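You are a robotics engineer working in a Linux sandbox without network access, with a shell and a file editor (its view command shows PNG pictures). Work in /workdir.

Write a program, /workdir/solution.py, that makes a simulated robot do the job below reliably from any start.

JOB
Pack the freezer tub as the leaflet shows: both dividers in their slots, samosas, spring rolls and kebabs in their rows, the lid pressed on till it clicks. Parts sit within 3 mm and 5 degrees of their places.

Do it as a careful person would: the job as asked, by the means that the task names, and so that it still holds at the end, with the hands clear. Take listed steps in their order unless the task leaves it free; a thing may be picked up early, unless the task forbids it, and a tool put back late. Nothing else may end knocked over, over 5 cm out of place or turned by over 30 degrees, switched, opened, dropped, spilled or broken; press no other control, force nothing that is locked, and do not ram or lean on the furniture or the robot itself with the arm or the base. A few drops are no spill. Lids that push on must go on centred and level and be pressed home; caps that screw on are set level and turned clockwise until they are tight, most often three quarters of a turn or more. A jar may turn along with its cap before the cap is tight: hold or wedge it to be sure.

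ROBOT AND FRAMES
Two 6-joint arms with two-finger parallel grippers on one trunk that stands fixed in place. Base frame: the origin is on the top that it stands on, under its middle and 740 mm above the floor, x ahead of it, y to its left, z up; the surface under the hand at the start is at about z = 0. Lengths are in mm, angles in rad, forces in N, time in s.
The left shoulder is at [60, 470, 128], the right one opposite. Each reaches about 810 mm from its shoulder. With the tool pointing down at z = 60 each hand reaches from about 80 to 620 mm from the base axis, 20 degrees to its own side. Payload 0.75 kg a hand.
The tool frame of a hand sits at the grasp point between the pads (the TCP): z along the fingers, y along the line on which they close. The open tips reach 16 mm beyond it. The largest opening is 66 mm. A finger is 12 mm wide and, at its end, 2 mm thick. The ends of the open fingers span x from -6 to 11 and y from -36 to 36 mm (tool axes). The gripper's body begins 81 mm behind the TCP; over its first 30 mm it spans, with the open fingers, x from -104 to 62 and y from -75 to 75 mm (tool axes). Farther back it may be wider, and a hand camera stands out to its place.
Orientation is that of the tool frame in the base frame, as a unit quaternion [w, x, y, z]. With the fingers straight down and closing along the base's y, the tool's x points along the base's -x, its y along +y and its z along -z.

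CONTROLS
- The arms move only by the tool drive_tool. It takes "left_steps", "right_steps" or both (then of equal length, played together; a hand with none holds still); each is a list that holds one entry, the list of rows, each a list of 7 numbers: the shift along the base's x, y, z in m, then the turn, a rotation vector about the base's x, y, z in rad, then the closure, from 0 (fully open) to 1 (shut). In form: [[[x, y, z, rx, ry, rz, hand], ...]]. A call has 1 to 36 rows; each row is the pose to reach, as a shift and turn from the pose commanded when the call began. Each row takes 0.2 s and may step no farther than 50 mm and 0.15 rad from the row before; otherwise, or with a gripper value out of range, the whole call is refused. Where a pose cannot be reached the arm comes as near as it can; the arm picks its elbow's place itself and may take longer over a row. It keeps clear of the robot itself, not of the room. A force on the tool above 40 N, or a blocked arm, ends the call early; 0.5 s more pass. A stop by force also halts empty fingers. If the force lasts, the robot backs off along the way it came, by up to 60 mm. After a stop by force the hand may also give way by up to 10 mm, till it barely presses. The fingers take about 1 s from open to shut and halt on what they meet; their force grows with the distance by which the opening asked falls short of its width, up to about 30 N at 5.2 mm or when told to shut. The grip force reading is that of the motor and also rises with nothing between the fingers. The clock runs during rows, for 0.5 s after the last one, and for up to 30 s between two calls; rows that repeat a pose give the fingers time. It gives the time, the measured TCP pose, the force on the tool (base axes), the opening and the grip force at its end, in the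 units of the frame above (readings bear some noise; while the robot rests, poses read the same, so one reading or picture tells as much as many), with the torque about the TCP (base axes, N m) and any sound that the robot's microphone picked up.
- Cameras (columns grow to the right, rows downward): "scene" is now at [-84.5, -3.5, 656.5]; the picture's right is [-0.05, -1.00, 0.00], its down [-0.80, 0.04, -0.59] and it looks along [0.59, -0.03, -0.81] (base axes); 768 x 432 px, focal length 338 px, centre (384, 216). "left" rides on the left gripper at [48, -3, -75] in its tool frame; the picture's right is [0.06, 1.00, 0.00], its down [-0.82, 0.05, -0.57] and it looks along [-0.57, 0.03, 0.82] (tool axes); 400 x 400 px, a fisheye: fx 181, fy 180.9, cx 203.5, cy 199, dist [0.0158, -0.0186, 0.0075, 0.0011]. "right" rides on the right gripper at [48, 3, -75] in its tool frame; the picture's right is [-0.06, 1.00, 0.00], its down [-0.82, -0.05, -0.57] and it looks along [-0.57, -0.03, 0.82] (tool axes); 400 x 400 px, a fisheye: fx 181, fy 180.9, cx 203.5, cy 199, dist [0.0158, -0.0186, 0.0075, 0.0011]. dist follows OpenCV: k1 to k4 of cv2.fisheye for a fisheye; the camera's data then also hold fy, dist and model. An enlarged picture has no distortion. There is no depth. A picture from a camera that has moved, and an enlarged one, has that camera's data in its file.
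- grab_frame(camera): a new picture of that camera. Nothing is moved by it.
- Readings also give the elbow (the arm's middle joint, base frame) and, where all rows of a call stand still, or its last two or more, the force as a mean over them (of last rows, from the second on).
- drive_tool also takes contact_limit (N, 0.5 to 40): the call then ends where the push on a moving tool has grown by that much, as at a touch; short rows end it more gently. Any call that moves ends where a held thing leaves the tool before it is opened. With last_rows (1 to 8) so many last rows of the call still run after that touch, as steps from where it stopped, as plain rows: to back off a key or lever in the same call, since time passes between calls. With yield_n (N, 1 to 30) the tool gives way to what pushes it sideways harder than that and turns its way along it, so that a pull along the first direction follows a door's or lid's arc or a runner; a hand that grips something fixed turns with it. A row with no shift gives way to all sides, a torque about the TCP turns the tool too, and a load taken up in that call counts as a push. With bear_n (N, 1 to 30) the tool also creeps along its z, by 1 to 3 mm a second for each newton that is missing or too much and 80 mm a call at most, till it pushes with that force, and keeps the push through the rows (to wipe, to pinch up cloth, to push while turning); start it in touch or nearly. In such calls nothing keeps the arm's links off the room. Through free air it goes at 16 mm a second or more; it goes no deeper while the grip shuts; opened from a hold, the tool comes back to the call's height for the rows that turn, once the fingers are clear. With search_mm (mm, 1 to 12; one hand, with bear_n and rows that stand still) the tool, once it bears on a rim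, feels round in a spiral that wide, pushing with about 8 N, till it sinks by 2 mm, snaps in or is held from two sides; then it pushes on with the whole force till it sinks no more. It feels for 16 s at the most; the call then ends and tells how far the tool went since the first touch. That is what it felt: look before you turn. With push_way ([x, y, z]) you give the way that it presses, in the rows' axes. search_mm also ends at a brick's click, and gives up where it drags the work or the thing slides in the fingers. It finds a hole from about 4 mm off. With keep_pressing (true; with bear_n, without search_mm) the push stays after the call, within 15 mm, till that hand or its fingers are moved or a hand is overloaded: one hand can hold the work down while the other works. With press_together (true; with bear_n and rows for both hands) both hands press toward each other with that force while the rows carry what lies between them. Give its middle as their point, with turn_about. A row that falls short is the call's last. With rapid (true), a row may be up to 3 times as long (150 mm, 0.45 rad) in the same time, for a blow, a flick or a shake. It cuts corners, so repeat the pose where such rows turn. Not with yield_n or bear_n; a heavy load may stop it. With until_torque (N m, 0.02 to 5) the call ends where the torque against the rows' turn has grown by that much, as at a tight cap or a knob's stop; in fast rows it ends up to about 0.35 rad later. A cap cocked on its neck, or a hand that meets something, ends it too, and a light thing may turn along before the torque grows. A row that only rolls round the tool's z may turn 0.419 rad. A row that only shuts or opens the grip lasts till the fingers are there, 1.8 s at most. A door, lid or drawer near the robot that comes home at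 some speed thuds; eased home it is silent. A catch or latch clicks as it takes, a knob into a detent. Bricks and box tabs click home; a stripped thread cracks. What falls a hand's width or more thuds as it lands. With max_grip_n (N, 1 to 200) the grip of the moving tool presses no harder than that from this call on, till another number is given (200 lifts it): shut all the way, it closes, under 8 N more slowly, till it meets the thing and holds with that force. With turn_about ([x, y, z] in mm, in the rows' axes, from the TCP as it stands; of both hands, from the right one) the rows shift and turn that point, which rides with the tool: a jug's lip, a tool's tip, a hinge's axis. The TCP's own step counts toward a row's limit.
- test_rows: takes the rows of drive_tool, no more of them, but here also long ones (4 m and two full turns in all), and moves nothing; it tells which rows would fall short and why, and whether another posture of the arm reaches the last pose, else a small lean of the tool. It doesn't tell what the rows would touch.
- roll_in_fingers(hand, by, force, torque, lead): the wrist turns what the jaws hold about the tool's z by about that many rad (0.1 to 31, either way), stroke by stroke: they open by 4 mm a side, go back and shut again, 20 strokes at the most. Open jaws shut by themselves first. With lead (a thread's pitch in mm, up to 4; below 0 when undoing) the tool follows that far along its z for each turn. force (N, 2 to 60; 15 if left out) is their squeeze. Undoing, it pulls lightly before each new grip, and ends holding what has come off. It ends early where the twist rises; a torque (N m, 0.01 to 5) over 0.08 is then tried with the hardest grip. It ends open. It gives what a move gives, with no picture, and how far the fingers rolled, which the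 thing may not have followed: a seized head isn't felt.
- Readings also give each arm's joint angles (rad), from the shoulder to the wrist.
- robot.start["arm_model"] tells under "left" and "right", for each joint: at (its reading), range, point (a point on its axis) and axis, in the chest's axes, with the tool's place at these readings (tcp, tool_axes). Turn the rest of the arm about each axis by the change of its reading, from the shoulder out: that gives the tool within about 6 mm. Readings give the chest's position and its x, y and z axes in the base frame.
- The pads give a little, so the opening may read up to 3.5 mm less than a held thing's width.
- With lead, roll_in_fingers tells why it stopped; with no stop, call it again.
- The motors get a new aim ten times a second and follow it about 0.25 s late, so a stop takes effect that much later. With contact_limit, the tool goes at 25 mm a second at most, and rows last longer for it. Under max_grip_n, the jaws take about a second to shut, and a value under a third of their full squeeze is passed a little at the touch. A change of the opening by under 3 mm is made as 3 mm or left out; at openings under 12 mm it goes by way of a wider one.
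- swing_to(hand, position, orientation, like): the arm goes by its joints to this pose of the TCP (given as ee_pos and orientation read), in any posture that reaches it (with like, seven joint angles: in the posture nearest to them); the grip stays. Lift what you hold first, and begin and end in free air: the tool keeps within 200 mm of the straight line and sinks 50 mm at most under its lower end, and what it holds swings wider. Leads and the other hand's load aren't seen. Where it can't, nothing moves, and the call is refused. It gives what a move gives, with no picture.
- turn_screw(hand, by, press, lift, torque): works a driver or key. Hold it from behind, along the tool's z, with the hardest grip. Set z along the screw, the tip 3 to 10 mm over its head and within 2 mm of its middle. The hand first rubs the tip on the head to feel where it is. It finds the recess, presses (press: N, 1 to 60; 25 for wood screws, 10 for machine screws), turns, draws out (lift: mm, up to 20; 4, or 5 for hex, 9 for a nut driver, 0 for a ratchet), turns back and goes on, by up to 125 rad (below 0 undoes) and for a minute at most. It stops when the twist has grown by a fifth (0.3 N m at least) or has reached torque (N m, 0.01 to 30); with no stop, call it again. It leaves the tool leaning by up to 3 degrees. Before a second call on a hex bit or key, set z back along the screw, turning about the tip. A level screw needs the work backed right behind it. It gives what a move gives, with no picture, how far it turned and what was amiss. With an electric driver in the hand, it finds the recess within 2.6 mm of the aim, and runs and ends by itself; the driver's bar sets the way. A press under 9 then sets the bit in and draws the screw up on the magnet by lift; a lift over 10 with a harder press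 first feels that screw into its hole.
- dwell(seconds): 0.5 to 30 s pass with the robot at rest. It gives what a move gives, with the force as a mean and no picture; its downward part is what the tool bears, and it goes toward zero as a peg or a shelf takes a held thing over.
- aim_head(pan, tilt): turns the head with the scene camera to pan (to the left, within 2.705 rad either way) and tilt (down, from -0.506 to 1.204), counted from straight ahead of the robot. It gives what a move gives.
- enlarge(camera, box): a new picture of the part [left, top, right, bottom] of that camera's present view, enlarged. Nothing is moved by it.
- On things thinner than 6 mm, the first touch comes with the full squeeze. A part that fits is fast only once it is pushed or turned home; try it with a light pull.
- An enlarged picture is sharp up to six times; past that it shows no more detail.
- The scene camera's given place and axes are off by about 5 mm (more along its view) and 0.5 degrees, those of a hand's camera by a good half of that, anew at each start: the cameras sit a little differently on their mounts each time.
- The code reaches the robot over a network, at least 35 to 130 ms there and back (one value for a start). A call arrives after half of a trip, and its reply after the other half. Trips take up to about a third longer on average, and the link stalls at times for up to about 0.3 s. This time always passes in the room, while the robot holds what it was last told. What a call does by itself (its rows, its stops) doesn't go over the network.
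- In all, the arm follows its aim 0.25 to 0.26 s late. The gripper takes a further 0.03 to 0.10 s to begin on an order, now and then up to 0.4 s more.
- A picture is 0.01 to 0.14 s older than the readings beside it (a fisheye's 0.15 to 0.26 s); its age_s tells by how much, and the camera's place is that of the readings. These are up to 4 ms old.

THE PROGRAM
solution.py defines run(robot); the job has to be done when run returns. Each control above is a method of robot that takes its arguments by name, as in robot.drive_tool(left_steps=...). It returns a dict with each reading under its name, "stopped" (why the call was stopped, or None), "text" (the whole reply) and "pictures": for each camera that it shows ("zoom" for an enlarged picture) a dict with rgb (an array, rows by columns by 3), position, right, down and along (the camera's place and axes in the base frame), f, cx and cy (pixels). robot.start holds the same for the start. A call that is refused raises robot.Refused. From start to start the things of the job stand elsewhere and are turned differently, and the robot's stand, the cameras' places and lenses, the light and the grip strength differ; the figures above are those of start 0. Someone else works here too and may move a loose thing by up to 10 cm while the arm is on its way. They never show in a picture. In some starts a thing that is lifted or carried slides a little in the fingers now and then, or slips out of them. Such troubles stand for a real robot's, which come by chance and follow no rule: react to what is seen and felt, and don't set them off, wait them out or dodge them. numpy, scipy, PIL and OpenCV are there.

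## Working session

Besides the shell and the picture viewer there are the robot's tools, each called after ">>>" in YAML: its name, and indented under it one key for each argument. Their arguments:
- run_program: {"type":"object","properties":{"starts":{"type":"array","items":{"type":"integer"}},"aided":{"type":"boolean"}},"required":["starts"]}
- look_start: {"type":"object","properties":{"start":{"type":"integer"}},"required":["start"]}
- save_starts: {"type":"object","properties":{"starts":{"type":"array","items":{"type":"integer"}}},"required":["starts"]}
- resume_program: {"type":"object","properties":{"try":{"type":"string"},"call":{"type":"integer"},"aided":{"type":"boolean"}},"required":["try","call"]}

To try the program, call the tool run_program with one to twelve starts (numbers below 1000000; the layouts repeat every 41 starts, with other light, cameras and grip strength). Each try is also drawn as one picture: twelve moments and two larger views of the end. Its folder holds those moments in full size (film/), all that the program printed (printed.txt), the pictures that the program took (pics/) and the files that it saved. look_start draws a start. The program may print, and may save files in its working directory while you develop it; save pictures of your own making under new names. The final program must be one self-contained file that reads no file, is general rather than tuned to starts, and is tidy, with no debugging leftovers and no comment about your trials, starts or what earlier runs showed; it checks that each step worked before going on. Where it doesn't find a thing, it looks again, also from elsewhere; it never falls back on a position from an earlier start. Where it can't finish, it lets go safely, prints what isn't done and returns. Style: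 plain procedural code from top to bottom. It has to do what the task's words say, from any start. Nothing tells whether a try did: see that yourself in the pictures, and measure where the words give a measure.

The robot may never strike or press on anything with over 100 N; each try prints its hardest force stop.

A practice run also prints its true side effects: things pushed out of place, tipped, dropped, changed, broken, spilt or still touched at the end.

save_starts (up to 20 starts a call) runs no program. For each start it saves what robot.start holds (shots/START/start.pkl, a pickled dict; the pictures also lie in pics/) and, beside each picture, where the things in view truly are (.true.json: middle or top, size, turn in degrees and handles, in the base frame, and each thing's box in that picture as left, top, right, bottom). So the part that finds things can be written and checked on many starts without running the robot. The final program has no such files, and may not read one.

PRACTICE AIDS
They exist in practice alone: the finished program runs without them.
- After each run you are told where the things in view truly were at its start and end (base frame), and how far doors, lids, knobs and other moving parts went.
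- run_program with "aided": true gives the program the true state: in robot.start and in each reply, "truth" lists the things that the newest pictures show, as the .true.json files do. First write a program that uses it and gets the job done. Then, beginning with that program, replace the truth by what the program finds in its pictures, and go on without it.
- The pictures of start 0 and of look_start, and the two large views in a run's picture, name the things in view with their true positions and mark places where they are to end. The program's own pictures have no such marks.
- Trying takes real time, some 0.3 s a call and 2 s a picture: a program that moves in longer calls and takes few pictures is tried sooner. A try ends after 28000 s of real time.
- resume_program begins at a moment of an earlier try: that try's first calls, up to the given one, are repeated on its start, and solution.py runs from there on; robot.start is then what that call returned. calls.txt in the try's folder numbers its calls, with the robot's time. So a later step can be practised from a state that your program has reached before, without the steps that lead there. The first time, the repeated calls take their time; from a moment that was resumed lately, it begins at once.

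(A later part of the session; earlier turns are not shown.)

>>> run_program:
  starts: [493,496,499,502,505,508,511,514]
  aided: true

```text
start 493: the program ran to its end; ended at 1147 s after 669 calls; force stops 0; side effects: none; picture: runs/052_start493/film.png
truly, at the start (base frame, mm): freezer tub middle [402.0, -8.0, 33.0], turned -90.0 degrees; teal divider middle [245.0, -8.0, 38.0], turned -90.0 degrees; teal divider middle [205.0, -8.0, 38.0], turned -90.0 degrees; samosa middle [136.0, 288.0, 11.0], turned 169.0 degrees; samosa middle [517.0, 362.0, 23.0], turned -157.0 degrees; samosa middle [513.0, 268.0, 23.0], turned 149.0 degrees; spring roll middle [435.0, 380.0, 24.0], turned -87.0 degrees; spring roll middle [365.0, 380.0, 24.0], turned -94.0 degrees; spring roll middle [279.0, 332.0, 24.0], turned -106.0 degrees; spring roll middle [165.0, 164.0, 20.0], turned 136.0 degrees; kebab middle [482.0, 170.0, 21.0], turned 137.0 degrees; kebab middle [385.0, 187.0, 21.0], turned -20.0 degrees; kebab middle [140.0, 75.0, 9.0], turned 149.0 degrees; kebab middle [282.0, 206.0, 21.0], turned -99.0 degrees; clear lid middle [340.0, -339.0, 27.0], turned 14.0 degrees; yellow napkin middle [386.0, -594.0, 18.0], its own corners [[355.0, -617.0, 1.0], [272.0, -558.0, 13.0], [461.0, -622.0, 18.0], [483.0, -660.0, 1.0]], 20% lying open
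truly, at the end (base frame, mm): freezer tub middle [403.0, -9.0, 33.0], turned -90.0 degrees; teal divider middle [404.0, -64.0, 34.0], turned 180.0 degrees; teal divider middle [404.0, 40.0, 34.0], turned 0.0 degrees; samosa middle [341.0, 82.0, 27.0], turned -90.0 degrees; samosa middle [473.0, 74.0, 27.0], turned 150.0 degrees; samosa middle [400.0, 76.0, 27.0], turned 150.0 degrees; spring roll middle [483.0, -11.0, 28.0], turned -90.0 degrees; spring roll middle [377.0, -12.0, 28.0], turned -90.0 degrees; spring roll middle [431.0, -12.0, 28.0], turned -90.0 degrees; spring roll middle [323.0, -12.0, 28.0], turned 90.0 degrees; kebab middle [376.0, -104.0, 25.0], turned 77.0 degrees; kebab middle [431.0, -104.0, 25.0], turned -35.0 degrees; kebab middle [485.0, -103.0, 25.0], turned 50.0 degrees; kebab middle [322.0, -103.0, 25.0], turned -25.0 degrees; clear lid middle [403.0, -9.0, 61.0], turned 90.0 degrees; yellow napkin middle [386.0, -594.0, 18.0], its own corners [[355.0, -617.0, 1.0], [272.0, -558.0, 13.0], [461.0, -622.0, 18.0], [483.0, -660.0, 1.0]], 20% lying open
tries 11411111221121 worst (2.0, 2) (0.0, 13) tilts {}
The tub is packed and closed.
calls 670 pics 190 cpu 49

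start 496: the program ran to its end; ended at 1247 s after 718 calls; force stops 0; side effects: none; picture: runs/052_start496/film.png
truly, at the start (base frame, mm): freezer tub middle [402.0, -58.0, 33.0], turned -90.0 degrees; teal divider middle [245.0, -58.0, 38.0], turned -90.0 degrees; teal divider middle [205.0, -58.0, 38.0], turned -90.0 degrees; samosa middle [126.0, 314.0, 11.0], turned -37.0 degrees; samosa middle [353.0, 223.0, 23.0], turned -102.0 degrees; samosa middle [453.0, 226.0, 23.0], turned -86.0 degrees; spring roll middle [396.0, 335.0, 24.0], turned 143.0 degrees; spring roll middle [538.0, 255.0, 19.0], turned 55.0 degrees; spring roll middle [272.0, 359.0, 24.0], turned -91.0 degrees; spring roll middle [288.0, 154.0, 24.0], turned 180.0 degrees; kebab middle [454.0, 136.0, 21.0], turned 93.0 degrees; kebab middle [385.0, 137.0, 21.0], turned -20.0 degrees; kebab middle [155.0, 209.0, 9.0], turned -139.0 degrees; kebab middle [199.0, 101.0, 21.0], turned -63.0 degrees; clear lid middle [350.0, -350.0, 27.0], turned 0.0 degrees; yellow napkin middle [386.0, -644.0, 18.0], its own corners [[355.0, -667.0, 1.0], [272.0, -608.0, 13.0], [461.0, -672.0, 18.0], [483.0, -710.0, 1.0]], 20% lying open
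truly, at the end (base frame, mm): freezer tub middle [398.0, -53.0, 33.0], turned -90.0 degrees; teal divider middle [398.0, -109.0, 34.0], turned 180.0 degrees; teal divider middle [398.0, -4.0, 34.0], turned 0.0 degrees; samosa middle [334.0, 38.0, 27.0], turned -90.0 degrees; samosa middle [395.0, 32.0, 27.0], turned 150.0 degrees; samosa middle [467.0, 44.0, 27.0], turned 29.0 degrees; spring roll middle [371.0, -56.0, 28.0], turned 90.0 degrees; spring roll middle [317.0, -56.0, 28.0], turned -90.0 degrees; spring roll middle [477.0, -56.0, 28.0], turned 90.0 degrees; spring roll middle [423.0, -55.0, 28.0], turned 90.0 degrees; kebab middle [371.0, -148.0, 25.0], turned 33.0 degrees; kebab middle [423.0, -147.0, 25.0], turned -6.0 degrees; kebab middle [317.0, -147.0, 25.0], turned -140.0 degrees; kebab middle [477.0, -148.0, 25.0], turned -78.0 degrees; clear lid middle [398.0, -53.0, 61.0], turned 90.0 degrees; yellow napkin middle [386.0, -644.0, 18.0], its own corners [[355.0, -667.0, 1.0], [272.0, -608.0, 13.0], [461.0, -672.0, 18.0], [483.0, -710.0, 1.0]], 20% lying open
tries 11211111411221 worst (2.5, 6) (1.0, 2) tilts {}
The tub is packed and closed.
calls 719 pics 197 cpu 53

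start 499: the program ran to its end; ended at 1174 s after 695 calls; force stops 0; side effects: none; picture: runs/052_start499/film.png
truly, at the start (base frame, mm): freezer tub middle [402.0, -58.0, 33.0], turned -90.0 degrees; teal divider middle [245.0, -58.0, 38.0], turned -90.0 degrees; teal divider middle [205.0, -58.0, 38.0], turned -90.0 degrees; samosa middle [293.0, 340.0, 23.0], turned -99.0 degrees; samosa middle [353.0, 223.0, 23.0], turned -102.0 degrees; samosa middle [453.0, 226.0, 23.0], turned -86.0 degrees; spring roll middle [450.0, 344.0, 24.0], turned -37.0 degrees; spring roll middle [541.0, 318.0, 19.0], turned -55.0 degrees; spring roll middle [130.0, 139.0, 12.0], turned -36.0 degrees; spring roll middle [204.0, 377.0, 24.0], turned -47.0 degrees; kebab middle [482.0, 135.0, 21.0], turned 4.0 degrees; kebab middle [409.0, 129.0, 21.0], turned -143.0 degrees; kebab middle [232.0, 163.0, 21.0], turned -113.0 degrees; kebab middle [120.0, 58.0, 9.0], turned -86.0 degrees; clear lid middle [316.0, -403.0, 27.0], turned -169.0 degrees; yellow napkin middle [386.0, -644.0, 18.0], its own corners [[355.0, -667.0, 1.0], [272.0, -608.0, 13.0], [461.0, -672.0, 18.0], [483.0, -710.0, 1.0]], 20% lying open
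truly, at the end (base frame, mm): freezer tub middle [402.0, -58.0, 33.0], turned -90.0 degrees; teal divider middle [402.0, -8.0, 34.0], turned -180.0 degrees; teal divider middle [403.0, -113.0, 34.0], turned -180.0 degrees; samosa middle [338.0, 33.0, 27.0], turned -90.0 degrees; samosa middle [471.0, 40.0, 27.0], turned 28.0 degrees; samosa middle [410.0, 33.0, 27.0], turned -90.0 degrees; spring roll middle [428.0, -60.0, 28.0], turned -89.0 degrees; spring roll middle [321.0, -62.0, 28.0], turned -90.0 degrees; spring roll middle [482.0, -61.0, 28.0], turned -90.0 degrees; spring roll middle [376.0, -62.0, 28.0], turned 90.0 degrees; kebab middle [375.0, -153.0, 25.0], turned -27.0 degrees; kebab middle [322.0, -152.0, 25.0], turned -66.0 degrees; kebab middle [428.0, -152.0, 25.0], turned -97.0 degrees; kebab middle [482.0, -151.0, 25.0], turned -85.0 degrees; clear lid middle [402.0, -58.0, 61.0], turned -90.0 degrees; yellow napkin middle [386.0, -644.0, 18.0], its own corners [[355.0, -667.0, 1.0], [272.0, -608.0, 13.0], [461.0, -672.0, 18.0], [483.0, -710.0, 1.0]], 20% lying open
tries 11222211311121 worst (2.1, 9) (2.0, 2) tilts {}
The tub is packed and closed.
calls 696 pics 195 cpu 49

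start 502: the program ran to its end; ended at 1716 s after 1012 calls; force stops 0; side effects: none; picture: runs/052_start502/film.png
truly, at the start (base frame, mm): freezer tub middle [402.0, -108.0, 33.0], turned -90.0 degrees; teal divider middle [245.0, -108.0, 38.0], turned -90.0 degrees; teal divider middle [205.0, -108.0, 38.0], turned -90.0 degrees; samosa middle [223.0, 153.0, 23.0], turned -154.0 degrees; samosa middle [541.0, 222.0, 12.0], turned -176.0 degrees; samosa middle [535.0, 308.0, 13.0], turned -11.0 degrees; spring roll middle [436.0, 177.0, 24.0], turned -176.0 degrees; spring roll middle [364.0, 262.0, 24.0], turned 177.0 degrees; spring roll middle [270.0, 260.0, 24.0], turned 25.0 degrees; spring roll middle [172.0, 252.0, 21.0], turned 135.0 degrees; kebab middle [465.0, 117.0, 21.0], turned 91.0 degrees; kebab middle [359.0, 101.0, 21.0], turned 106.0 degrees; kebab middle [201.0, 49.0, 21.0], turned 130.0 degrees; kebab middle [136.0, -78.0, 9.0], turned -103.0 degrees; clear lid middle [350.0, -436.0, 27.0], turned -104.0 degrees; yellow napkin middle [386.0, -694.0, 18.0], its own corners [[355.0, -717.0, 1.0], [272.0, -658.0, 13.0], [461.0, -722.0, 18.0], [483.0, -760.0, 1.0]], 20% lying open
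truly, at the end (base frame, mm): freezer tub middle [379.0, -102.0, 33.0], turned -89.0 degrees; teal divider middle [380.0, -157.0, 34.0], turned -179.0 degrees; teal divider middle [379.0, -53.0, 34.0], turned -179.0 degrees; samosa middle [447.0, -17.0, 27.0], turned 152.0 degrees; samosa middle [373.0, -18.0, 27.0], turned 150.0 degrees; samosa middle [314.0, -11.0, 27.0], turned -90.0 degrees; spring roll middle [461.0, -105.0, 28.0], turned 90.0 degrees; spring roll middle [404.0, -104.0, 28.0], turned 91.0 degrees; spring roll middle [352.0, -105.0, 28.0], turned -89.0 degrees; spring roll middle [298.0, -108.0, 28.0], turned 91.0 degrees; kebab middle [298.0, -198.0, 25.0], turned 168.0 degrees; kebab middle [353.0, -197.0, 25.0], turned 137.0 degrees; kebab middle [461.0, -195.0, 25.0], turned 140.0 degrees; kebab middle [408.0, -197.0, 25.0], turned 32.0 degrees; clear lid middle [379.0, -102.0, 61.0], turned -89.0 degrees; yellow napkin middle [386.0, -694.0, 18.0], its own corners [[355.0, -717.0, 1.0], [272.0, -658.0, 13.0], [461.0, -722.0, 18.0], [483.0, -760.0, 1.0]], 20% lying open
tries 21225221234121 worst (2.3, 6) (1.0, 5) tilts {}
The tub is packed and closed.
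calls 1013 pics 284 cpu 88

start 505: the program ran to its end; ended at 1156 s after 670 calls; force stops 0; side effects: none; picture: runs/052_start505/film.png
truly, at the start (base frame, mm): freezer tub middle [402.0, -58.0, 33.0], turned -90.0 degrees; teal divider middle [245.0, -58.0, 38.0], turned -90.0 degrees; teal divider middle [205.0, -58.0, 38.0], turned -90.0 degrees; samosa middle [131.0, 80.0, 11.0], turned -33.0 degrees; samosa middle [353.0, 223.0, 23.0], turned -102.0 degrees; samosa middle [453.0, 226.0, 23.0], turned -86.0 degrees; spring roll middle [370.0, 362.0, 24.0], turned 140.0 degrees; spring roll middle [540.0, 296.0, 19.0], turned 149.0 degrees; spring roll middle [234.0, 112.0, 24.0], turned 116.0 degrees; spring roll middle [198.0, 313.0, 24.0], turned 156.0 degrees; kebab middle [492.0, 157.0, 21.0], turned -96.0 degrees; kebab middle [425.0, 120.0, 21.0], turned 108.0 degrees; kebab middle [116.0, 286.0, 9.0], turned -158.0 degrees; kebab middle [173.0, 236.0, 18.0], turned 96.0 degrees; clear lid middle [350.0, -350.0, 27.0], turned 0.0 degrees; yellow napkin middle [386.0, -644.0, 18.0], its own corners [[355.0, -667.0, 1.0], [272.0, -608.0, 13.0], [461.0, -672.0, 18.0], [483.0, -710.0, 1.0]], 20% lying open
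truly, at the end (base frame, mm): freezer tub middle [401.0, -56.0, 33.0], turned -90.0 degrees; teal divider middle [401.0, -112.0, 34.0], turned -180.0 degrees; teal divider middle [402.0, -7.0, 34.0], turned -180.0 degrees; samosa middle [409.0, 35.0, 27.0], turned -90.0 degrees; samosa middle [481.0, 33.0, 27.0], turned -90.0 degrees; samosa middle [337.0, 35.0, 27.0], turned -90.0 degrees; spring roll middle [429.0, -60.0, 28.0], turned 90.0 degrees; spring roll middle [321.0, -60.0, 28.0], turned 90.0 degrees; spring roll middle [482.0, -61.0, 28.0], turned 90.0 degrees; spring roll middle [374.0, -60.0, 28.0], turned -90.0 degrees; kebab middle [428.0, -152.0, 25.0], turned 39.0 degrees; kebab middle [481.0, -151.0, 25.0], turned -177.0 degrees; kebab middle [374.0, -152.0, 25.0], turned 112.0 degrees; kebab middle [320.0, -151.0, 25.0], turned -155.0 degrees; clear lid middle [401.0, -56.0, 61.0], turned 90.0 degrees; yellow napkin middle [386.0, -644.0, 18.0], its own corners [[355.0, -667.0, 1.0], [272.0, -608.0, 13.0], [461.0, -672.0, 18.0], [483.0, -710.0, 1.0]], 20% lying open
tries 11211211222121 worst (2.0, 2) (0.0, 13) tilts {}
The tub is packed and closed.
calls 671 pics 191 cpu 48

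start 508: the program ran to its end; ended at 1728 s after 1025 calls; force stops 0; side effects: none; picture: runs/052_start508/film.png
truly, at the start (base frame, mm): freezer tub middle [402.0, -108.0, 33.0], turned -90.0 degrees; teal divider middle [245.0, -108.0, 38.0], turned -90.0 degrees; teal divider middle [205.0, -108.0, 38.0], turned -90.0 degrees; samosa middle [106.0, -70.0, 11.0], turned 68.0 degrees; samosa middle [383.0, 186.0, 23.0], turned 163.0 degrees; samosa middle [543.0, 181.0, 14.0], turned 105.0 degrees; spring roll middle [435.0, 280.0, 24.0], turned -87.0 degrees; spring roll middle [535.0, 286.0, 20.0], turned 30.0 degrees; spring roll middle [287.0, 339.0, 21.0], turned -73.0 degrees; spring roll middle [130.0, 205.0, 12.0], turned -92.0 degrees; kebab middle [503.0, 71.0, 21.0], turned -93.0 degrees; kebab middle [403.0, 84.0, 21.0], turned -64.0 degrees; kebab middle [183.0, 311.0, 21.0], turned -53.0 degrees; kebab middle [297.0, 195.0, 21.0], turned 95.0 degrees; clear lid middle [350.0, -400.0, 27.0], turned 0.0 degrees; yellow napkin middle [386.0, -694.0, 18.0], its own corners [[355.0, -717.0, 1.0], [272.0, -658.0, 13.0], [461.0, -722.0, 18.0], [483.0, -760.0, 1.0]], 20% lying open
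truly, at the end (base frame, mm): freezer tub middle [400.0, -109.0, 33.0], turned -90.0 degrees; teal divider middle [400.0, -165.0, 34.0], turned -180.0 degrees; teal divider middle [400.0, -60.0, 34.0], turned -180.0 degrees; samosa middle [467.0, -9.0, 27.0], turned 29.0 degrees; samosa middle [395.0, -24.0, 27.0], turned 150.0 degrees; samosa middle [323.0, -25.0, 27.0], turned 151.0 degrees; spring roll middle [426.0, -113.0, 28.0], turned -90.0 degrees; spring roll middle [373.0, -114.0, 28.0], turned -90.0 degrees; spring roll middle [319.0, -114.0, 28.0], turned -90.0 degrees; spring roll middle [480.0, -113.0, 28.0], turned -90.0 degrees; kebab middle [319.0, -204.0, 25.0], turned -153.0 degrees; kebab middle [481.0, -202.0, 25.0], turned -78.0 degrees; kebab middle [374.0, -204.0, 25.0], turned -33.0 degrees; kebab middle [427.0, -204.0, 25.0], turned -129.0 degrees; clear lid middle [400.0, -109.0, 61.0], turned 90.0 degrees; yellow napkin middle [386.0, -694.0, 18.0], its own corners [[355.0, -717.0, 1.0], [272.0, -658.0, 13.0], [461.0, -722.0, 18.0], [483.0, -760.0, 1.0]], 20% lying open
tries 11222224512421 worst (2.6, 2) (1.0, 4) tilts {}
The tub is packed and closed.
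calls 1026 pics 271 cpu 56

start 511: the program ran to its end; ended at 1166 s after 662 calls; force stops 0; side effects: none; picture: runs/052_start511/film.png
truly, at the start (base frame, mm): freezer tub middle [402.0, -108.0, 33.0], turned -90.0 degrees; teal divider middle [245.0, -108.0, 38.0], turned -90.0 degrees; teal divider middle [205.0, -108.0, 38.0], turned -90.0 degrees; samosa middle [188.0, 81.0, 23.0], turned 175.0 degrees; samosa middle [525.0, 303.0, 22.0], turned 86.0 degrees; samosa middle [532.0, 182.0, 18.0], turned 154.0 degrees; spring roll middle [418.0, 192.0, 24.0], turned 92.0 degrees; spring roll middle [414.0, 309.0, 24.0], turned 174.0 degrees; spring roll middle [260.0, 301.0, 24.0], turned 15.0 degrees; spring roll middle [118.0, 137.0, 12.0], turned -81.0 degrees; kebab middle [433.0, 70.0, 21.0], turned -175.0 degrees; kebab middle [352.0, 72.0, 21.0], turned -131.0 degrees; kebab middle [128.0, -19.0, 9.0], turned 122.0 degrees; kebab middle [131.0, 278.0, 9.0], turned 129.0 degrees; clear lid middle [350.0, -400.0, 27.0], turned 0.0 degrees; yellow napkin middle [386.0, -694.0, 18.0], its own corners [[355.0, -717.0, 1.0], [272.0, -658.0, 13.0], [461.0, -722.0, 18.0], [483.0, -760.0, 1.0]], 20% lying open
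truly, at the end (base frame, mm): freezer tub middle [403.0, -108.0, 33.0], turned -90.0 degrees; teal divider middle [404.0, -164.0, 34.0], turned -180.0 degrees; teal divider middle [404.0, -59.0, 34.0], turned -180.0 degrees; samosa middle [471.0, -23.0, 27.0], turned 151.0 degrees; samosa middle [400.0, -22.0, 27.0], turned 151.0 degrees; samosa middle [340.0, -17.0, 27.0], turned -90.0 degrees; spring roll middle [376.0, -110.0, 28.0], turned 90.0 degrees; spring roll middle [431.0, -110.0, 28.0], turned 90.0 degrees; spring roll middle [323.0, -111.0, 28.0], turned -90.0 degrees; spring roll middle [484.0, -110.0, 28.0], turned 90.0 degrees; kebab middle [378.0, -203.0, 25.0], turned 156.0 degrees; kebab middle [431.0, -202.0, 25.0], turned -101.0 degrees; kebab middle [483.0, -202.0, 25.0], turned 122.0 degrees; kebab middle [323.0, -202.0, 25.0], turned -155.0 degrees; clear lid middle [403.0, -108.0, 61.0], turned 90.0 degrees; yellow napkin middle [386.0, -694.0, 18.0], its own corners [[355.0, -717.0, 1.0], [272.0, -658.0, 13.0], [461.0, -722.0, 18.0], [483.0, -760.0, 1.0]], 20% lying open
tries 11222111111221 worst (2.0, 11) (1.0, 3) tilts {}
The tub is packed and closed.
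calls 663 pics 181 cpu 37

start 514: the program ran to its end; ended at 1219 s after 724 calls; force stops 0; side effects: none; picture: runs/052_start514/film.png
truly, at the start (base frame, mm): freezer tub middle [402.0, -108.0, 33.0], turned -90.0 degrees; teal divider middle [245.0, -108.0, 38.0], turned -90.0 degrees; teal divider middle [205.0, -108.0, 38.0], turned -90.0 degrees; samosa middle [194.0, 75.0, 23.0], turned -134.0 degrees; samosa middle [353.0, 173.0, 23.0], turned -102.0 degrees; samosa middle [496.0, 184.0, 23.0], turned 119.0 degrees; spring roll middle [568.0, 292.0, 12.0], turned -78.0 degrees; spring roll middle [457.0, 287.0, 24.0], turned 49.0 degrees; spring roll middle [108.0, 86.0, 12.0], turned 89.0 degrees; spring roll middle [192.0, 335.0, 22.0], turned 113.0 degrees; kebab middle [496.0, 100.0, 21.0], turned 7.0 degrees; kebab middle [385.0, 87.0, 21.0], turned -20.0 degrees; kebab middle [108.0, -26.0, 9.0], turned -45.0 degrees; kebab middle [128.0, 229.0, 9.0], turned 124.0 degrees; clear lid middle [354.0, -440.0, 27.0], turned -174.0 degrees; yellow napkin middle [386.0, -694.0, 18.0], its own corners [[355.0, -717.0, 1.0], [272.0, -658.0, 13.0], [461.0, -722.0, 18.0], [483.0, -760.0, 1.0]], 20% lying open
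truly, at the end (base frame, mm): freezer tub middle [402.0, -108.0, 33.0], turned -90.0 degrees; teal divider middle [402.0, -164.0, 34.0], turned -180.0 degrees; teal divider middle [402.0, -59.0, 34.0], turned -180.0 degrees; samosa middle [482.0, -17.0, 27.0], turned -90.0 degrees; samosa middle [326.0, -24.0, 27.0], turned 150.0 degrees; samosa middle [399.0, -23.0, 27.0], turned 151.0 degrees; spring roll middle [429.0, -110.0, 28.0], turned -90.0 degrees; spring roll middle [375.0, -113.0, 28.0], turned -90.0 degrees; spring roll middle [482.0, -111.0, 28.0], turned -90.0 degrees; spring roll middle [321.0, -111.0, 28.0], turned -90.0 degrees; kebab middle [376.0, -203.0, 25.0], turned -148.0 degrees; kebab middle [429.0, -203.0, 25.0], turned -21.0 degrees; kebab middle [482.0, -202.0, 25.0], turned 90.0 degrees; kebab middle [321.0, -202.0, 25.0], turned -160.0 degrees; clear lid middle [402.0, -108.0, 61.0], turned -90.0 degrees; yellow napkin middle [386.0, -694.0, 18.0], its own corners [[355.0, -717.0, 1.0], [272.0, -658.0, 13.0], [461.0, -722.0, 18.0], [483.0, -760.0, 1.0]], 20% lying open
tries 11221112212321 worst (1.5, 7) (1.0, 3) tilts {6: 180}
The tub is packed and closed.
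calls 725 pics 203 cpu 50
```

```bash
cd /workdir && cat final.sh && ./final.sh && wc solution.py && grep -n "#D\|print(\|truth\|open(" solution.py | head -50
```

```text
#!/bin/sh
# final.sh : the program without development lines
cd /workdir && cat src/[a-z]_*.py | grep -v '#D$' > solution.py && python -m py_compile solution.py && wc -l solution.py
1862 solution.py
 1862 12653 95000 solution.py
1006:def footprint(part):
1330:    others = cKDTree(np.vstack([[0, 1000]] + [footprint(other) for other in world["parts"] if other is not part]))
1856:            print("Nothing is done: the tub could not be made out.")
1860:        print("The robot refused a move:", refusal)
1862:    print("Not done: " + ", ".join(PLACES[number][0] for number in todo) if todo else "The tub is packed and closed.")
```

```bash
cd /workdir && cat chk.py && ls runs | tail -5
```

```text
# true end positions against the places: lines "start | tub x y yaw | dividers | samosas | rolls | kebabs x y | lid x y z yaw"
from dev import *
for line in sys.stdin:
    f=[np.array(s.split(),float) for s in line.split('|')]
    if len(f)<7: continue
    tub=true_T({'name':'freezer tub','centre':[*f[1][:2],33],'yaw':f[1][2]});out=[]
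    for name,rows in (('teal divider',f[2].reshape(-1,3)),('samosa',f[3].reshape(-1,3)),('spring roll',f[4].reshape(-1,3)),('kebab',np.c_[f[5].reshape(-1,2),np.zeros(4)]),('clear lid',f[6][None,[0,1,3]])):
        kind=NAMES.get(name,name);es=[];used=set()
        for x,y,yaw in rows:
            c=[(norm(e[:2]),abs(e[3]),n) for flip in ((0,180) if kind=='samosa' else (0,)) for n,(k,place) in enumerate(PLACES) if k==kind
               for e in [place_error(kind,place,inv(tub)@true_T({'name':name,'centre':[x,y,0],'yaw':yaw,'tilt':flip}))]]
            es.append(min(c));used.add(min(c)[2])
        assert len(used)==len(rows)
        out.append('%s %.1f mm %.0f deg'%(kind[:6],max(e[0] for e in es),max(e[1] for e in es)))
    print(int(f[0][0]),' | '.join(out),'lid z',f[6][2])
052_start502
052_start505
052_start508
052_start511
052_start514
```

```bash
cd /workdir && sed -n 1,520p solution.py
```

```text
"""Pack the freezer tub: two dividers, three rows of food, then the lid.

Poses are 4 x 4 matrices in the base frame, in mm. The arms' readings are too coarse for the job, so
the cameras and the arms are first calibrated on the tub, and each part is then measured by fitting its
outline to the pictures: before the grasp, in the hand and at its place.
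"""
import contextlib
import itertools

import cv2
import numpy as np
from scipy.ndimage import gaussian_filter
from scipy.optimize import least_squares
from scipy.spatial import ConvexHull, cKDTree
from scipy.spatial.transform import Rotation

inv = np.linalg.inv
norm = np.linalg.norm
rad = np.radians
UP = np.array([0.0, 0.0, 1.0])


# ---------------------------------------------------------------- poses

def pose(turn=np.eye(3), place=(0, 0, 0)):
    T = np.eye(4)
    T[:3, :3], T[:3, 3] = turn, place
    return T


def spin(vector):
    return Rotation.from_rotvec(vector).as_matrix()


def flat_pose(x, y, z, yaw=0.0):
    return pose(spin(UP * yaw), (x, y, z))


def small_pose(step):
    return pose(spin(step[3:6]), step[:3])


def nudged(T, step):
    """T shifted along the base's axes and turned about its own origin."""
    return pose(spin(step[3:6]) @ T[:3, :3], T[:3, 3] + step[:3])


def raised(T, height):
    return pose(T[:3, :3], T[:3, 3] + UP * height)


def backed(tool, distance):
    return tool @ flat_pose(0, 0, -distance)


def difference(A, B):
    """The step that nudges B to A."""
    return np.r_[A[:3, 3] - B[:3, 3], Rotation.from_matrix(A[:3, :3] @ B[:3, :3].T).as_rotvec()]


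def apply(T, points):
    return np.asarray(points, float) @ T[:3, :3].T + T[:3, 3]


def yaw_of(T):
    return np.arctan2(T[1, 0] - T[0, 1], T[0, 0] + T[1, 1])


def tilt_of(T):
    return np.arccos(min(1.0, abs(T[2, 2])))


def right_way_up(T):
    return T if T[2, 2] > 0 else T @ np.diag([1, -1, -1, 1])


def unit(vectors):
    return vectors / (norm(vectors, axis=-1, keepdims=True) + 1e-12)


def wrap(angle, period=2 * np.pi):
    return (angle + period / 2) % period - period / 2


def pointing_down(yaw=0.0, lean=(0.0, 0.0)):
    """Tool axes with the fingers down, turned by yaw and then leant about the base's x and y."""
    return spin([lean[0], lean[1], 0]) @ spin(UP * yaw) @ np.diag([-1.0, 1.0, -1.0])


# ---------------------------------------------------------------- the arms' geometry

SIDE = {"left": 1, "right": -1}
SHOULDER = {"left": np.array([60.0, 470.0, 128.0]), "right": np.array([60.0, -470.0, 128.0])}
UPPER_ARM, FOREARM, HAND = np.array([60.0, 0.0, 300.0]), 300.0, 199.7
JOINT_LOW = np.array([-3.05, -1.81, 0.04, -3.05, -1.83, -3.05])
JOINT_HIGH = np.array([3.05, 1.22, 3.10, 3.05, 2.19, 3.05])


def about_y(angle):
    c, s = np.cos(angle), np.sin(angle)
    return np.array([[c, 0, s], [0, 1, 0], [-s, 0, c]])


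def about_z(angle):
    c, s = np.cos(angle), np.sin(angle)
    return np.array([[c, -s, 0], [s, c, 0], [0, 0, 1]])


def chain(arm, q):
    """The tool's pose at these joint angles, and a point and the direction of each joint's axis."""
    waist = about_z(q[0])
    upper = waist @ about_y(q[1])
    fore = upper @ about_y(q[2])
    rolled = fore @ about_z(q[3])
    tool = rolled @ about_y(q[4]) @ about_z(q[5])
    elbow = SHOULDER[arm] + upper @ UPPER_ARM
    wrist = elbow + fore[:, 2] * FOREARM
    points = np.array([SHOULDER[arm], SHOULDER[arm], elbow, wrist, wrist, wrist])
    axes = np.array([UP, waist[:, 1], waist[:, 1], fore[:, 2], rolled[:, 1], tool[:, 2]])
    return pose(tool, wrist + tool[:, 2] * HAND), points, axes


def forward(arm, q):
    return chain(arm, q)[0]


def jacobian(arm, q):
    T, points, axes = chain(arm, q)
    return np.c_[np.cross(axes, T[:3, 3] - points), axes].T


def backward(arm, T):
    """Joint angles for a tool pose, with the elbow up; NaN where it is out of reach."""
    wrist = T[:3, 3] - T[:3, 2] * HAND - SHOULDER[arm]
    span, upper = norm(wrist), norm(UPPER_ARM)
    if not 100 < span < upper + FOREARM - 1:
        return np.full(6, np.nan)
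    waist = np.arctan2(wrist[1], wrist[0])
    slope = np.arctan2(np.hypot(wrist[0], wrist[1]), wrist[2])
    rise = np.arccos((upper ** 2 + span ** 2 - FOREARM ** 2) / (2 * upper * span))
    drop = np.arccos((FOREARM ** 2 + span ** 2 - upper ** 2) / (2 * FOREARM * span))
    shoulder = slope - rise - np.arctan2(UPPER_ARM[0], UPPER_ARM[2])
    rest = (about_z(waist) @ about_y(slope + drop)).T @ T[:3, :3]
    return np.array([waist, shoulder, slope + drop - shoulder, np.arctan2(rest[1, 2], rest[0, 2]),
                     np.arccos(np.clip(rest[2, 2], -1, 1)), np.arctan2(rest[2, 1], -rest[2, 0])])


# ---------------------------------------------------------------- pictures

WOOD = np.array([0.21, 0.33])


def project(picture, points):
    """Pixels of points that are given in the camera's frame."""
    flat, depth = points[..., :2], points[..., 2:]
    if picture.get("model") == "fisheye":
        radius = norm(flat, axis=-1, keepdims=True) + 1e-9
        angle = np.arctan2(radius, depth)
        flat = flat / radius * angle * np.polyval([*picture["dist"][::-1], 1], angle ** 2)
    else:
        flat = flat / np.maximum(depth, 1e-3)
    return flat * [picture["f"], picture.get("fy", picture["f"])] + [picture["cx"], picture["cy"]]


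def pixels_of(picture, points):
    return project(picture, apply(inv(picture["eye"]), points))


def in_view(picture, pixels, rim=3):
    height, width = picture["rgb"].shape[:2]
    inside = (pixels > rim).all(-1) & (pixels < [width - rim, height - rim]).all(-1)
    if picture.get("model") == "fisheye":
        inside &= norm(pixels - [picture["cx"], picture["cy"]], axis=-1) < 0.485 * width - rim
    return inside


def sample(image, pixels):
    return cv2.remap(image, pixels.astype(np.float32), None, cv2.INTER_LINEAR, borderMode=cv2.BORDER_REPLICATE)


def colours(rgb, blur):
    """Redness, yellowness and brightness on a log scale: the first two hardly change in a shadow."""
    log = np.log(cv2.GaussianBlur(rgb.astype(np.float32), (0, 0), blur) + 4)
    return log[..., 0] - log[..., 1], log[..., 1] - log[..., 2], log[..., 1]


def colour_cast(rgb):
    """The colour that this camera gives the wooden table."""
    red, yellow, light = colours(rgb, 1.5)
    hues = np.c_[red.ravel(), yellow.ravel()][(light.ravel() > 4.2) & (rgb.max(2).ravel() < 250)]
    wood = WOOD
    for width in (0.2, 0.12, 0.08):
        close = hues[norm(hues - wood, axis=1) < width]
        wood = np.median(close, 0) if len(close) else wood
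    return wood


def ramp(values, zero, one):
    return np.clip((values - zero) / (one - zero), 0, 1)


def reshaped(picture, image, operation):
    """An image after a morphological operation with a disc that is about 5 mm wide on the things in the picture."""
    size = int(2.5 * picture["f"] / picture["range"]) * 2 + 1
    return cv2.morphologyEx(image.astype(np.float32), operation, cv2.getStructuringElement(cv2.MORPH_ELLIPSE, (size, size)))


def cue(picture, name):
    """An image that is high on the named material and low around it. In glare, red and then green are cut off and tell less."""
    if name not in picture:
        red, yellow, light = colours(picture["rgb"], 0.7 if name in ("bright", "dark") else 1.0)
        red, yellow = red - picture["cast"][0], yellow - picture["cast"][1]
        warm = ramp(red + yellow, -0.35, -0.08) * ramp(light, 2.9, 3.4)
        if name == "pastry":
            glare = ramp(cv2.GaussianBlur(picture["rgb"].astype(np.float32), (0, 0), 1.0), 240, 250)
            pale = sum(ramp(yellow - 2 * red * weight, 0.01, 0.11) for weight in (1, 1 - glare[..., 0])) / 2
            shining = glare[..., 1] * ramp(yellow + min(0.285, picture["cast"][1]), 0.05, 0.12)
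            image = np.maximum(warm * pale * ramp(yellow, 0.75, 0.55), shining)
            image = np.maximum(image, glare[..., 0] * reshaped(picture, image, cv2.MORPH_CLOSE))
        elif name == "meat":
            brown = warm * ramp(yellow, -0.25, -0.1)
            image = brown * ramp(red - 0.25 * yellow, 0.02, 0.11)
            herbs = reshaped(picture, brown - image, cv2.MORPH_TOPHAT)
            image = image + herbs * reshaped(picture, image, cv2.MORPH_DILATE)
        elif name == "teal":
            image = ramp(yellow - red, -0.03, 0.3) * ramp(red, -0.18, -0.28)
        elif name == "mat":
            image = ramp(red + yellow, -0.15, -0.55)
        else:
            image = np.exp(light) / cv2.GaussianBlur(np.exp(light), (0, 0), 10) * (2.5 if name == "bright" else -2.5)
        picture[name] = image.astype(np.float32)
    return picture[name]


def top_view(picture, name, height, corner, size, scale):
    """The cue as it would lie on a level plane; rows run along x and columns along y, from corner on."""
    rows, columns = np.mgrid[:size[0], :size[1]]
    points = np.dstack([corner[0] + rows * scale, corner[1] + columns * scale, np.full(size, height)])
    pixels = pixels_of(picture, points)
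    return np.where(in_view(picture, pixels, 0), sample(cue(picture, name), pixels), np.float32(np.nan))


# ---------------------------------------------------------------- outlines and fitting them

def box_points(x, y, z):
    return np.array(list(itertools.product(x, y, z)), float)


def block(points):
    """A convex body as its planes: a point lies inside where all of them give less than zero."""
    return np.unique(ConvexHull(points).equations.round(5), axis=0)


def box(x, y, z):
    return np.c_[np.vstack([-np.eye(3), np.eye(3)]), [x[0], y[0], z[0], -x[1], -y[1], -z[1]]]


def surface(points, step=2.0):
    """Points spread evenly over a convex body."""
    spots = []
    for corners in points[ConvexHull(points).simplices]:
        count = int(norm(corners - np.roll(corners, 1, 0), axis=1).max() / step * 1.5) + 1
        first, second = np.triu_indices(count + 1)
        spots.append(np.c_[first, second - first, count - second] / count @ corners)
    spots = np.vstack(spots)
    return spots[np.unique((spots / step).round(), axis=0, return_index=True)[1]]


def moved_blocks(T, blocks):
    back = inv(T)
    return [planes @ back for planes in blocks]


def hidden(origin, points, blocks, margin):
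    """Which points a block hides from the origin."""
    covered = np.zeros(len(points), bool)
    for planes in blocks:
        start = planes[:, :3] @ origin + planes[:, 3] - margin
        slope = (points - origin) @ planes[:, :3].T + 1e-9
        cut = -start / slope
        covered |= np.where(slope < 0, cut, 0).max(1).clip(0) < np.where(slope > 0, cut, 1).min(1).clip(None, 1)
    return covered


def line(start, end, step):
    """Points along an edge, each with the edge's direction. Seen from above, the thing lies on its left."""
    start, end = np.array(start, float), np.array(end, float)
    shares = np.linspace(0, 1, max(2, int(norm(end - start) / step) + 1))[:, None]
    return np.c_[start + shares * (end - start), np.tile(unit(end - start), (len(shares), 1))]


def rectangle(half_x, half_y, z, corner, step):
    turns = np.array([[1, 0, 0], [0, 1, 0], [-1, 0, 0], [0, -1, 0], [1, 0, 0]])
    half = np.array([half_x, half_y, 0])
    return np.vstack([line(out * half - along * (half - corner) + UP * z, out * half + along * (half - corner) + UP * z, step)
                      for out, along in zip(turns, turns[1:])])


def silhouette(points, M, count=60, least=0):
    """Points and directions along the outline of a convex body that lies at M in the camera's frame."""
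    seen = apply(M, points)
    way = unit(unit(seen).mean(0))
    if (seen @ way).min() < 1:
        way = -M[:3, 2]
    across = unit(np.cross(way, [0.6, 0.8, 0]))
    flat = seen @ np.c_[np.cross(way, across), across] / np.maximum(seen @ way, 1)[:, None]
    ring = cv2.convexHull((flat * 1000).astype(np.float32), returnPoints=False).ravel()
    ring = np.r_[ring, ring[0]]
    length = np.r_[0, np.cumsum(norm(np.diff(flat[ring], axis=0), axis=1))]
    marks = (np.arange(count) + 0.5) / count * length[-1]
    marks = np.r_[marks, (length[:-1] + np.outer((np.arange(least) + 1) / (least + 1), np.diff(length))).ravel()]
    side = np.searchsorted(length, marks) - 1
    along = points[ring[side + 1]] - points[ring[side]]
    share = (marks - length[side]) / (length[side + 1] - length[side] + 1e-12)
    return np.c_[points[ring[side]] + share[:, None] * along, unit(along)]


def find_edges(picture, name, edges, M, reach):
    """For the edge points in sight: where the cue drops most within reach (mm) of them, and by how much.

    The lid's rim passes for the mat's edge, so a wide search leaves that out where something teal is near.
    """
    points = apply(M, edges[:, :3])
    at = project(picture, points)
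    keep = in_view(picture, at) & (points[:, 2] > 0)
    keep[keep] = ~hidden(picture["eye"][:3, 3], apply(picture["eye"], points[keep]), picture["blocks"], 1.0 + reach / 3)
    edges, points, at = edges[keep], points[keep], at[keep]
    if not len(edges):
        return np.zeros((0, 9))
    out = unit(project(picture, points + 0.1 * edges[:, 3:] @ M[:3, :3].T) - at) @ [[0, 1], [-1, 0]]
    scale = picture["f"] / norm(points, axis=1)
    width = np.maximum(reach * scale, 2.0)
    steps = np.linspace(-1, 1, 41)
    spots = at[:, None] + (width[:, None] * steps)[..., None] * out[:, None]
    gap = (np.maximum(1.2, width / 8)[:, None] * out)[:, None]
    drop = sample(cue(picture, name), spots - gap) - sample(cue(picture, name), spots + gap)
    best = (drop * (1 - 0.3 * steps ** 2)).argmax(1)
    rows = np.arange(len(best))
    strength = drop[rows, best] * (np.abs(steps[best]) < 1) * in_view(picture, spots[rows, best], 0)
    found = np.c_[edges[:, :3], spots[rows, best], out, np.maximum(0.5, 0.3 * scale), strength]
    return found[sample(cue(picture, "teal"), spots).max(1) < 0.5] if name == "mat" and reach > 2 else found


def align(views, placed, x, reaches):
    """Refine the unknowns x, each about 1 at most, so that outlines lie on the edges in pictures.

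    A view is a picture and an outline; placed(x) gives each outline's pose in its camera's frame.
    Returns the unknowns and the share of the outlines that was found.
    """
    for reach in reaches:
        found = [np.vstack([find_edges(picture, name, edges, M, reach) for name, edges in outline(M)])
                 for (picture, outline), M in zip(views, placed(x))]

        def misses(values):
            return np.concatenate([((project(picture, apply(M, f[:, :3])) - f[:, 3:5]) * f[:, 5:7]).sum(1) / f[:, 7]
                                   for (picture, _), M, f in zip(views, placed(values), found)])

        trust = ramp(np.vstack(found)[:, 8], 0.08, 0.3)
        start, miss = x, misses(x)
        slopes = np.array([misses(x + 1e-3 * step) - miss for step in np.eye(len(x))]).T / 1e-3
        spread = max(1.0, reach / 1.5)
        for width in (3, 2, 1.5, 1.5):
            left = (miss + slopes @ (x - start)) / spread
            weights = 0.3 * trust / (1 + (left / width) ** 2) / spread ** 2
            x = np.linalg.solve(slopes.T @ (slopes * weights[:, None]) + np.eye(len(x)),
                                slopes.T @ (weights * (slopes @ start - miss)))
    good = (trust > 0.5) & (np.abs(misses(x)) < 3)
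    return x, good.sum() / max(len(good), 20)


def locate(pictures, outline, T, spread, reaches):
    """A thing's pose, from a guess T that is off by about spread (shifts and turns, base axes)."""
    eyes = [inv(picture["eye"]) for picture in pictures]
    x, share = align([(picture, outline) for picture in pictures],
                     lambda x: [eye @ nudged(T, x * spread) for eye in eyes], np.zeros(6), reaches)
    return nudged(T, x * spread), share


def small_patches(view, scale):
    """A top view without the patches that are too wide for a food, such as a cloth of its colour."""
    wide = cv2.erode(cv2.GaussianBlur(view, (0, 0), 7 / scale), np.ones((int(60 / scale),) * 2))
    return (view - cv2.dilate(wide, np.ones((int(100 / scale),) * 2))).clip(0)


def candidates(picture, name, points, height, yaws, count, hollow=False):
    """The likeliest level poses of a body at this height: where its outline has the cue inside and not around it."""
    scale, corner, size = 2.5, np.array([-20.0, -800.0]), (280, 640)
    level = height + points[:, 2].mean()
    view = top_view(picture, name, level, corner, size, scale)
    middle = corner + scale * np.argwhere(np.isfinite(view)).mean(0)
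    view = np.nan_to_num(view, nan=np.nanpercentile(view, 30))
    view = small_patches(view, scale) if name == "pastry" else view
    eye, scores, gap = picture["eye"][:3, 3], [], 1 + int(np.ptp(points[:, :2], axis=0).min() / 100)
    for yaw in yaws:
        rays = apply(flat_pose(*middle, height, yaw), points) - eye
        shadow = ((eye + rays * (level - eye[2]) / rays[:, 2:])[:, :2] - middle) / scale
        half = np.abs(shadow).max(0).astype(int) + 2 * gap + 4
        inside = np.zeros(2 * half + 1, np.float32)
        ring = cv2.convexHull(((shadow + half)[:, ::-1] * 8).round().astype(np.int32))
        cv2.fillConvexPoly(inside, ring, 1, shift=3)
        if hollow:
            inside -= cv2.erode(inside, np.ones((7, 7)))
        around = cv2.dilate(inside, np.ones((4 * gap + 5,) * 2)) - cv2.dilate(inside, np.ones((2 * gap + 1,) * 2))
        scores.append(cv2.filter2D(view, -1, inside / inside.sum() - around / around.sum(), borderType=cv2.BORDER_REPLICATE))
    best, turn, poses = np.max(scores, 0), np.argmax(scores, 0), []
    while len(poses) < count and (best.max() > 0.3 or not poses):
        row, column = np.unravel_index(best.argmax(), size)
        poses.append(flat_pose(*corner + scale * np.array([row, column]), height, yaws[turn[row, column]]))
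        cv2.circle(best, (int(column), int(row)), 9, -1, -1)
    return poses


def blobs(pictures, name, count):
    """The spots in space at which the pictures agree best on a small patch of the cue."""
    scale, corner, size = 4.0, np.array([-20.0, -700.0, 8.0]), (170, 350)
    views = np.array([[top_view(picture, name, corner[2] + scale * level, corner, size, scale) for level in range(14)] for picture in pictures])
    shared = np.nansum(views, 0) / np.maximum(np.isfinite(views).sum(0), 2)
    score, spots = gaussian_filter(np.dstack([small_patches(view, scale) for view in shared]), 1.7), []
    for _ in range(count):
        row, column, level = np.unravel_index(score.argmax(), score.shape)
        spots.append(corner + scale * np.array([row, column, level]))
        score[max(0, row - 8):row + 9, max(0, column - 8):column + 9] = -1
    return spots


# ---------------------------------------------------------------- the parts
# The tub's frame has its origin under its middle, x toward the far wall and y toward the samosas.
# A food's and a divider's frame has its origin in the middle of it; the lid's lies under its middle.

MAT_X, MAT_Y, MAT_TOP = 170.0, 430.0, 12.0
TUB_X, TUB_Y, TUB_TOP, TUB_WALL, TUB_FLOOR = 113.2, 135.2, 42.0, 2.8, 4.0
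SLOTS = (49.0, -56.0)
RIBS = [(x, 61, 121) for x in (-36, 36)] + [(x, *y) for x in (-54, 0, 54) for y in ((-43.5, 36.5), (-123, -67))]
LID_X, LID_Y, SKIRT = 117.3, 139.3, 11.8
LEAFLET_WIDTH, LEAFLET_LEAN, LEAFLET_FOOT = 420.0, 0.423, 208.0


def rounded(outline, height, power, inset):
    """A convex body with this outline at half its height, which draws in toward the top and the bottom."""
    angles = np.linspace(-np.pi / 2, np.pi / 2, 9)
    bend = lambda values: np.sign(values) * np.abs(values) ** (2 / power)
    return np.vstack([np.c_[outline * (1 - np.array(inset) * (1 - bend(np.cos(angle)))),
                            np.full(len(outline), height / 2 * bend(np.sin(angle)))] for angle in angles])


def rounded_polygon(corners, radius):
    angles = np.arange(24) * np.pi / 12
    ways = np.c_[np.cos(angles + 0.13), np.sin(angles + 0.13)]
    return np.array(corners)[(ways @ np.array(corners).T).argmax(1)] + radius * ways


def slab(half_x, half_y, radius, layers):
    """A box with round corners, built of layers that are each given by their height and inset."""
    corners = list(itertools.product((radius - half_x, half_x - radius), (radius - half_y, half_y - radius)))
    return np.vstack([np.c_[rounded_polygon(corners, radius - inset), np.full(24, z)] for z, inset in layers])


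MAT = slab(MAT_X, MAT_Y, 5, [(0, 4), (1.2, 1.4), (4, 0), (8, 0), (10.8, 1.2), (12, 4)])
TUB = slab(TUB_X, TUB_Y, 4, [(0, 3.9), (1.2, 1.2), (4, 0), (TUB_TOP, 0)])
TUB_RIM = rectangle(TUB_X, TUB_Y, TUB_TOP, 8, 4)
LID_RIM = [box_points((x - 9, x + 9), (y - 9, y + 9), (-3, SKIRT + 3)) for x, y in rectangle(LID_X - 1, LID_Y - 1, 0, 0, 15)[:, :2]]
DIVIDER_ENDS = np.array([(-105, 0, 0), (105, 0, 0)])
ON_EDGE = pose(spin([np.pi / 2, 0, 0]), 2 * UP)
KNOB = slab(8, 34, 2.5, [(SKIRT, 0), (26.5, 0), (28.3, 0.7), (29, 2.4)])

SHAPES = {
    "divider": box_points((-109.5, 109.5), (-1.5, 1.5), (-18, 18)),
    "samosa": rounded(rounded_polygon([29.7 * about_z(k * 2 * np.pi / 3)[:2, 0] for k in range(3)], 3.95), 21, 1.75, 0.49),
    "spring roll": rounded(rounded_polygon(list(itertools.product((-33.8, 33.8), (-8.1, 8.1))), 5.35), 22.6, 2.45, (0.08, 0.88)),
    "kebab": rounded(rounded_polygon([(0, 0)], 20.65), 18, 2.75, 0.37),
    "lid": box_points((-LID_X, LID_X), (-LID_Y, LID_Y), (0, SKIRT)),
}
PLANES = {kind: block(points) for kind, points in SHAPES.items()}
SURFACES = {kind: surface(KNOB if kind == "lid" else points) for kind, points in SHAPES.items()}
MATERIAL = {"divider": "teal", "samosa": "pastry", "spring roll": "pastry", "kebab": "meat", "lid": "teal"}
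SYMMETRY = {"divider": 2, "samosa": 3, "spring roll": 2, "kebab": 24, "lid": 2}
FOODS = ("samosa", "spring roll", "kebab")

PLACES = ([("divider", flat_pose(0, y, TUB_FLOOR + 18)) for y in SLOTS]
          + [("samosa", flat_pose(x + 0.3, 91, TUB_FLOOR + 10.5)) for x in (72, 0, -72)]
          + [("spring roll", flat_pose(x, -3.5, TUB_FLOOR + 11.5, np.pi / 2)) for x in (81, 27, -27, -81)]
          + [("kebab", flat_pose(x, -94.8, TUB_FLOOR + 9)) for x in (81, 27, -27, -81)]
          + [("lid", flat_pose(0, 0, TUB_TOP - 7.6))])

TUB_WALLS = ([box(sorted((side * TUB_X, side * (TUB_X - TUB_WALL))), (-TUB_Y, TUB_Y), (0, TUB_TOP)) for side in (1, -1)]
             + [box((-TUB_X, TUB_X), sorted((side * TUB_Y, side * (TUB_Y - TUB_WALL))), (0, TUB_TOP)) for side in (1, -1)])
TUB_RAILS = [box(x, (y - 5, y + 5), (0, 38)) for x in ((-TUB_X, -103), (103, TUB_X)) for y in SLOTS]
TUB_BOTTOM = ([box((-TUB_X, TUB_X), (-TUB_Y, TUB_Y), (0, TUB_FLOOR))]
              + [box((x - 1.5, x + 1.5), y, (0, TUB_FLOOR + 4)) for x, *y in RIBS])
RACK = [box((-84, 84), (-35, 35), (0, 20))] + [box((x - 9, x + 9), (y - 5, y + 5), (0, 33)) for x in (-67, 67) for y in (-20, 20)]
MAT_SLABS = [box((-MAT_X + inset, MAT_X - inset), (-MAT_Y + inset, MAT_Y - inset), (0, top)) for inset, top in ((0, 9.5), (1.5, MAT_TOP))]
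LEAFLET = [box((0, 60), (-LEAFLET_WIDTH / 2, LEAFLET_WIDTH / 2), (0, 300))]
TABLE_AND_ROBOT = ([box((-1000, 1000), (-1500, 1500), (-50, 0)), box((-40, 50), (-45, 45), (0, 700))]
                   + [box((x - half, x + half), (y - half, y + half), (0, top))
                      for x, y, _ in SHOULDER.values() for half, top in ((90, 20), (55, 190))])
SOLIDS = {"divider": [box((-109.5, 109.5), (-1.5, 1.5), (-18, 18))],
          "lid": [box((-LID_X, LID_X), (-LID_Y, LID_Y), (0, SKIRT)), box((-8, 8), (-34, 34), (0, 29))]}


def outline_of(kind):
    counts = {"divider": (100, 5), "lid": (240, 0)}.get(kind, (60, 0))
    bodies = [(SHAPES[kind], *counts)] + [(KNOB, 40, 0)] * (kind == "lid")
    return lambda M: [(MATERIAL[kind], silhouette(points, M, count, least)) for points, count, least in bodies]


def mat_outline(M):
    return [("mat", silhouette(MAT, M, 240))]


def tub_outline(M):
    return [("bright", silhouette(TUB, M, 240))]


def rim_outline(M):
    return [("bright", TUB_RIM)]


# ---------------------------------------------------------------- the hand, in its tool frame

TIP, TIP_MIDDLE, FINGER_SLOPE = 15.8, 3.5, np.arctan(0.44)
```

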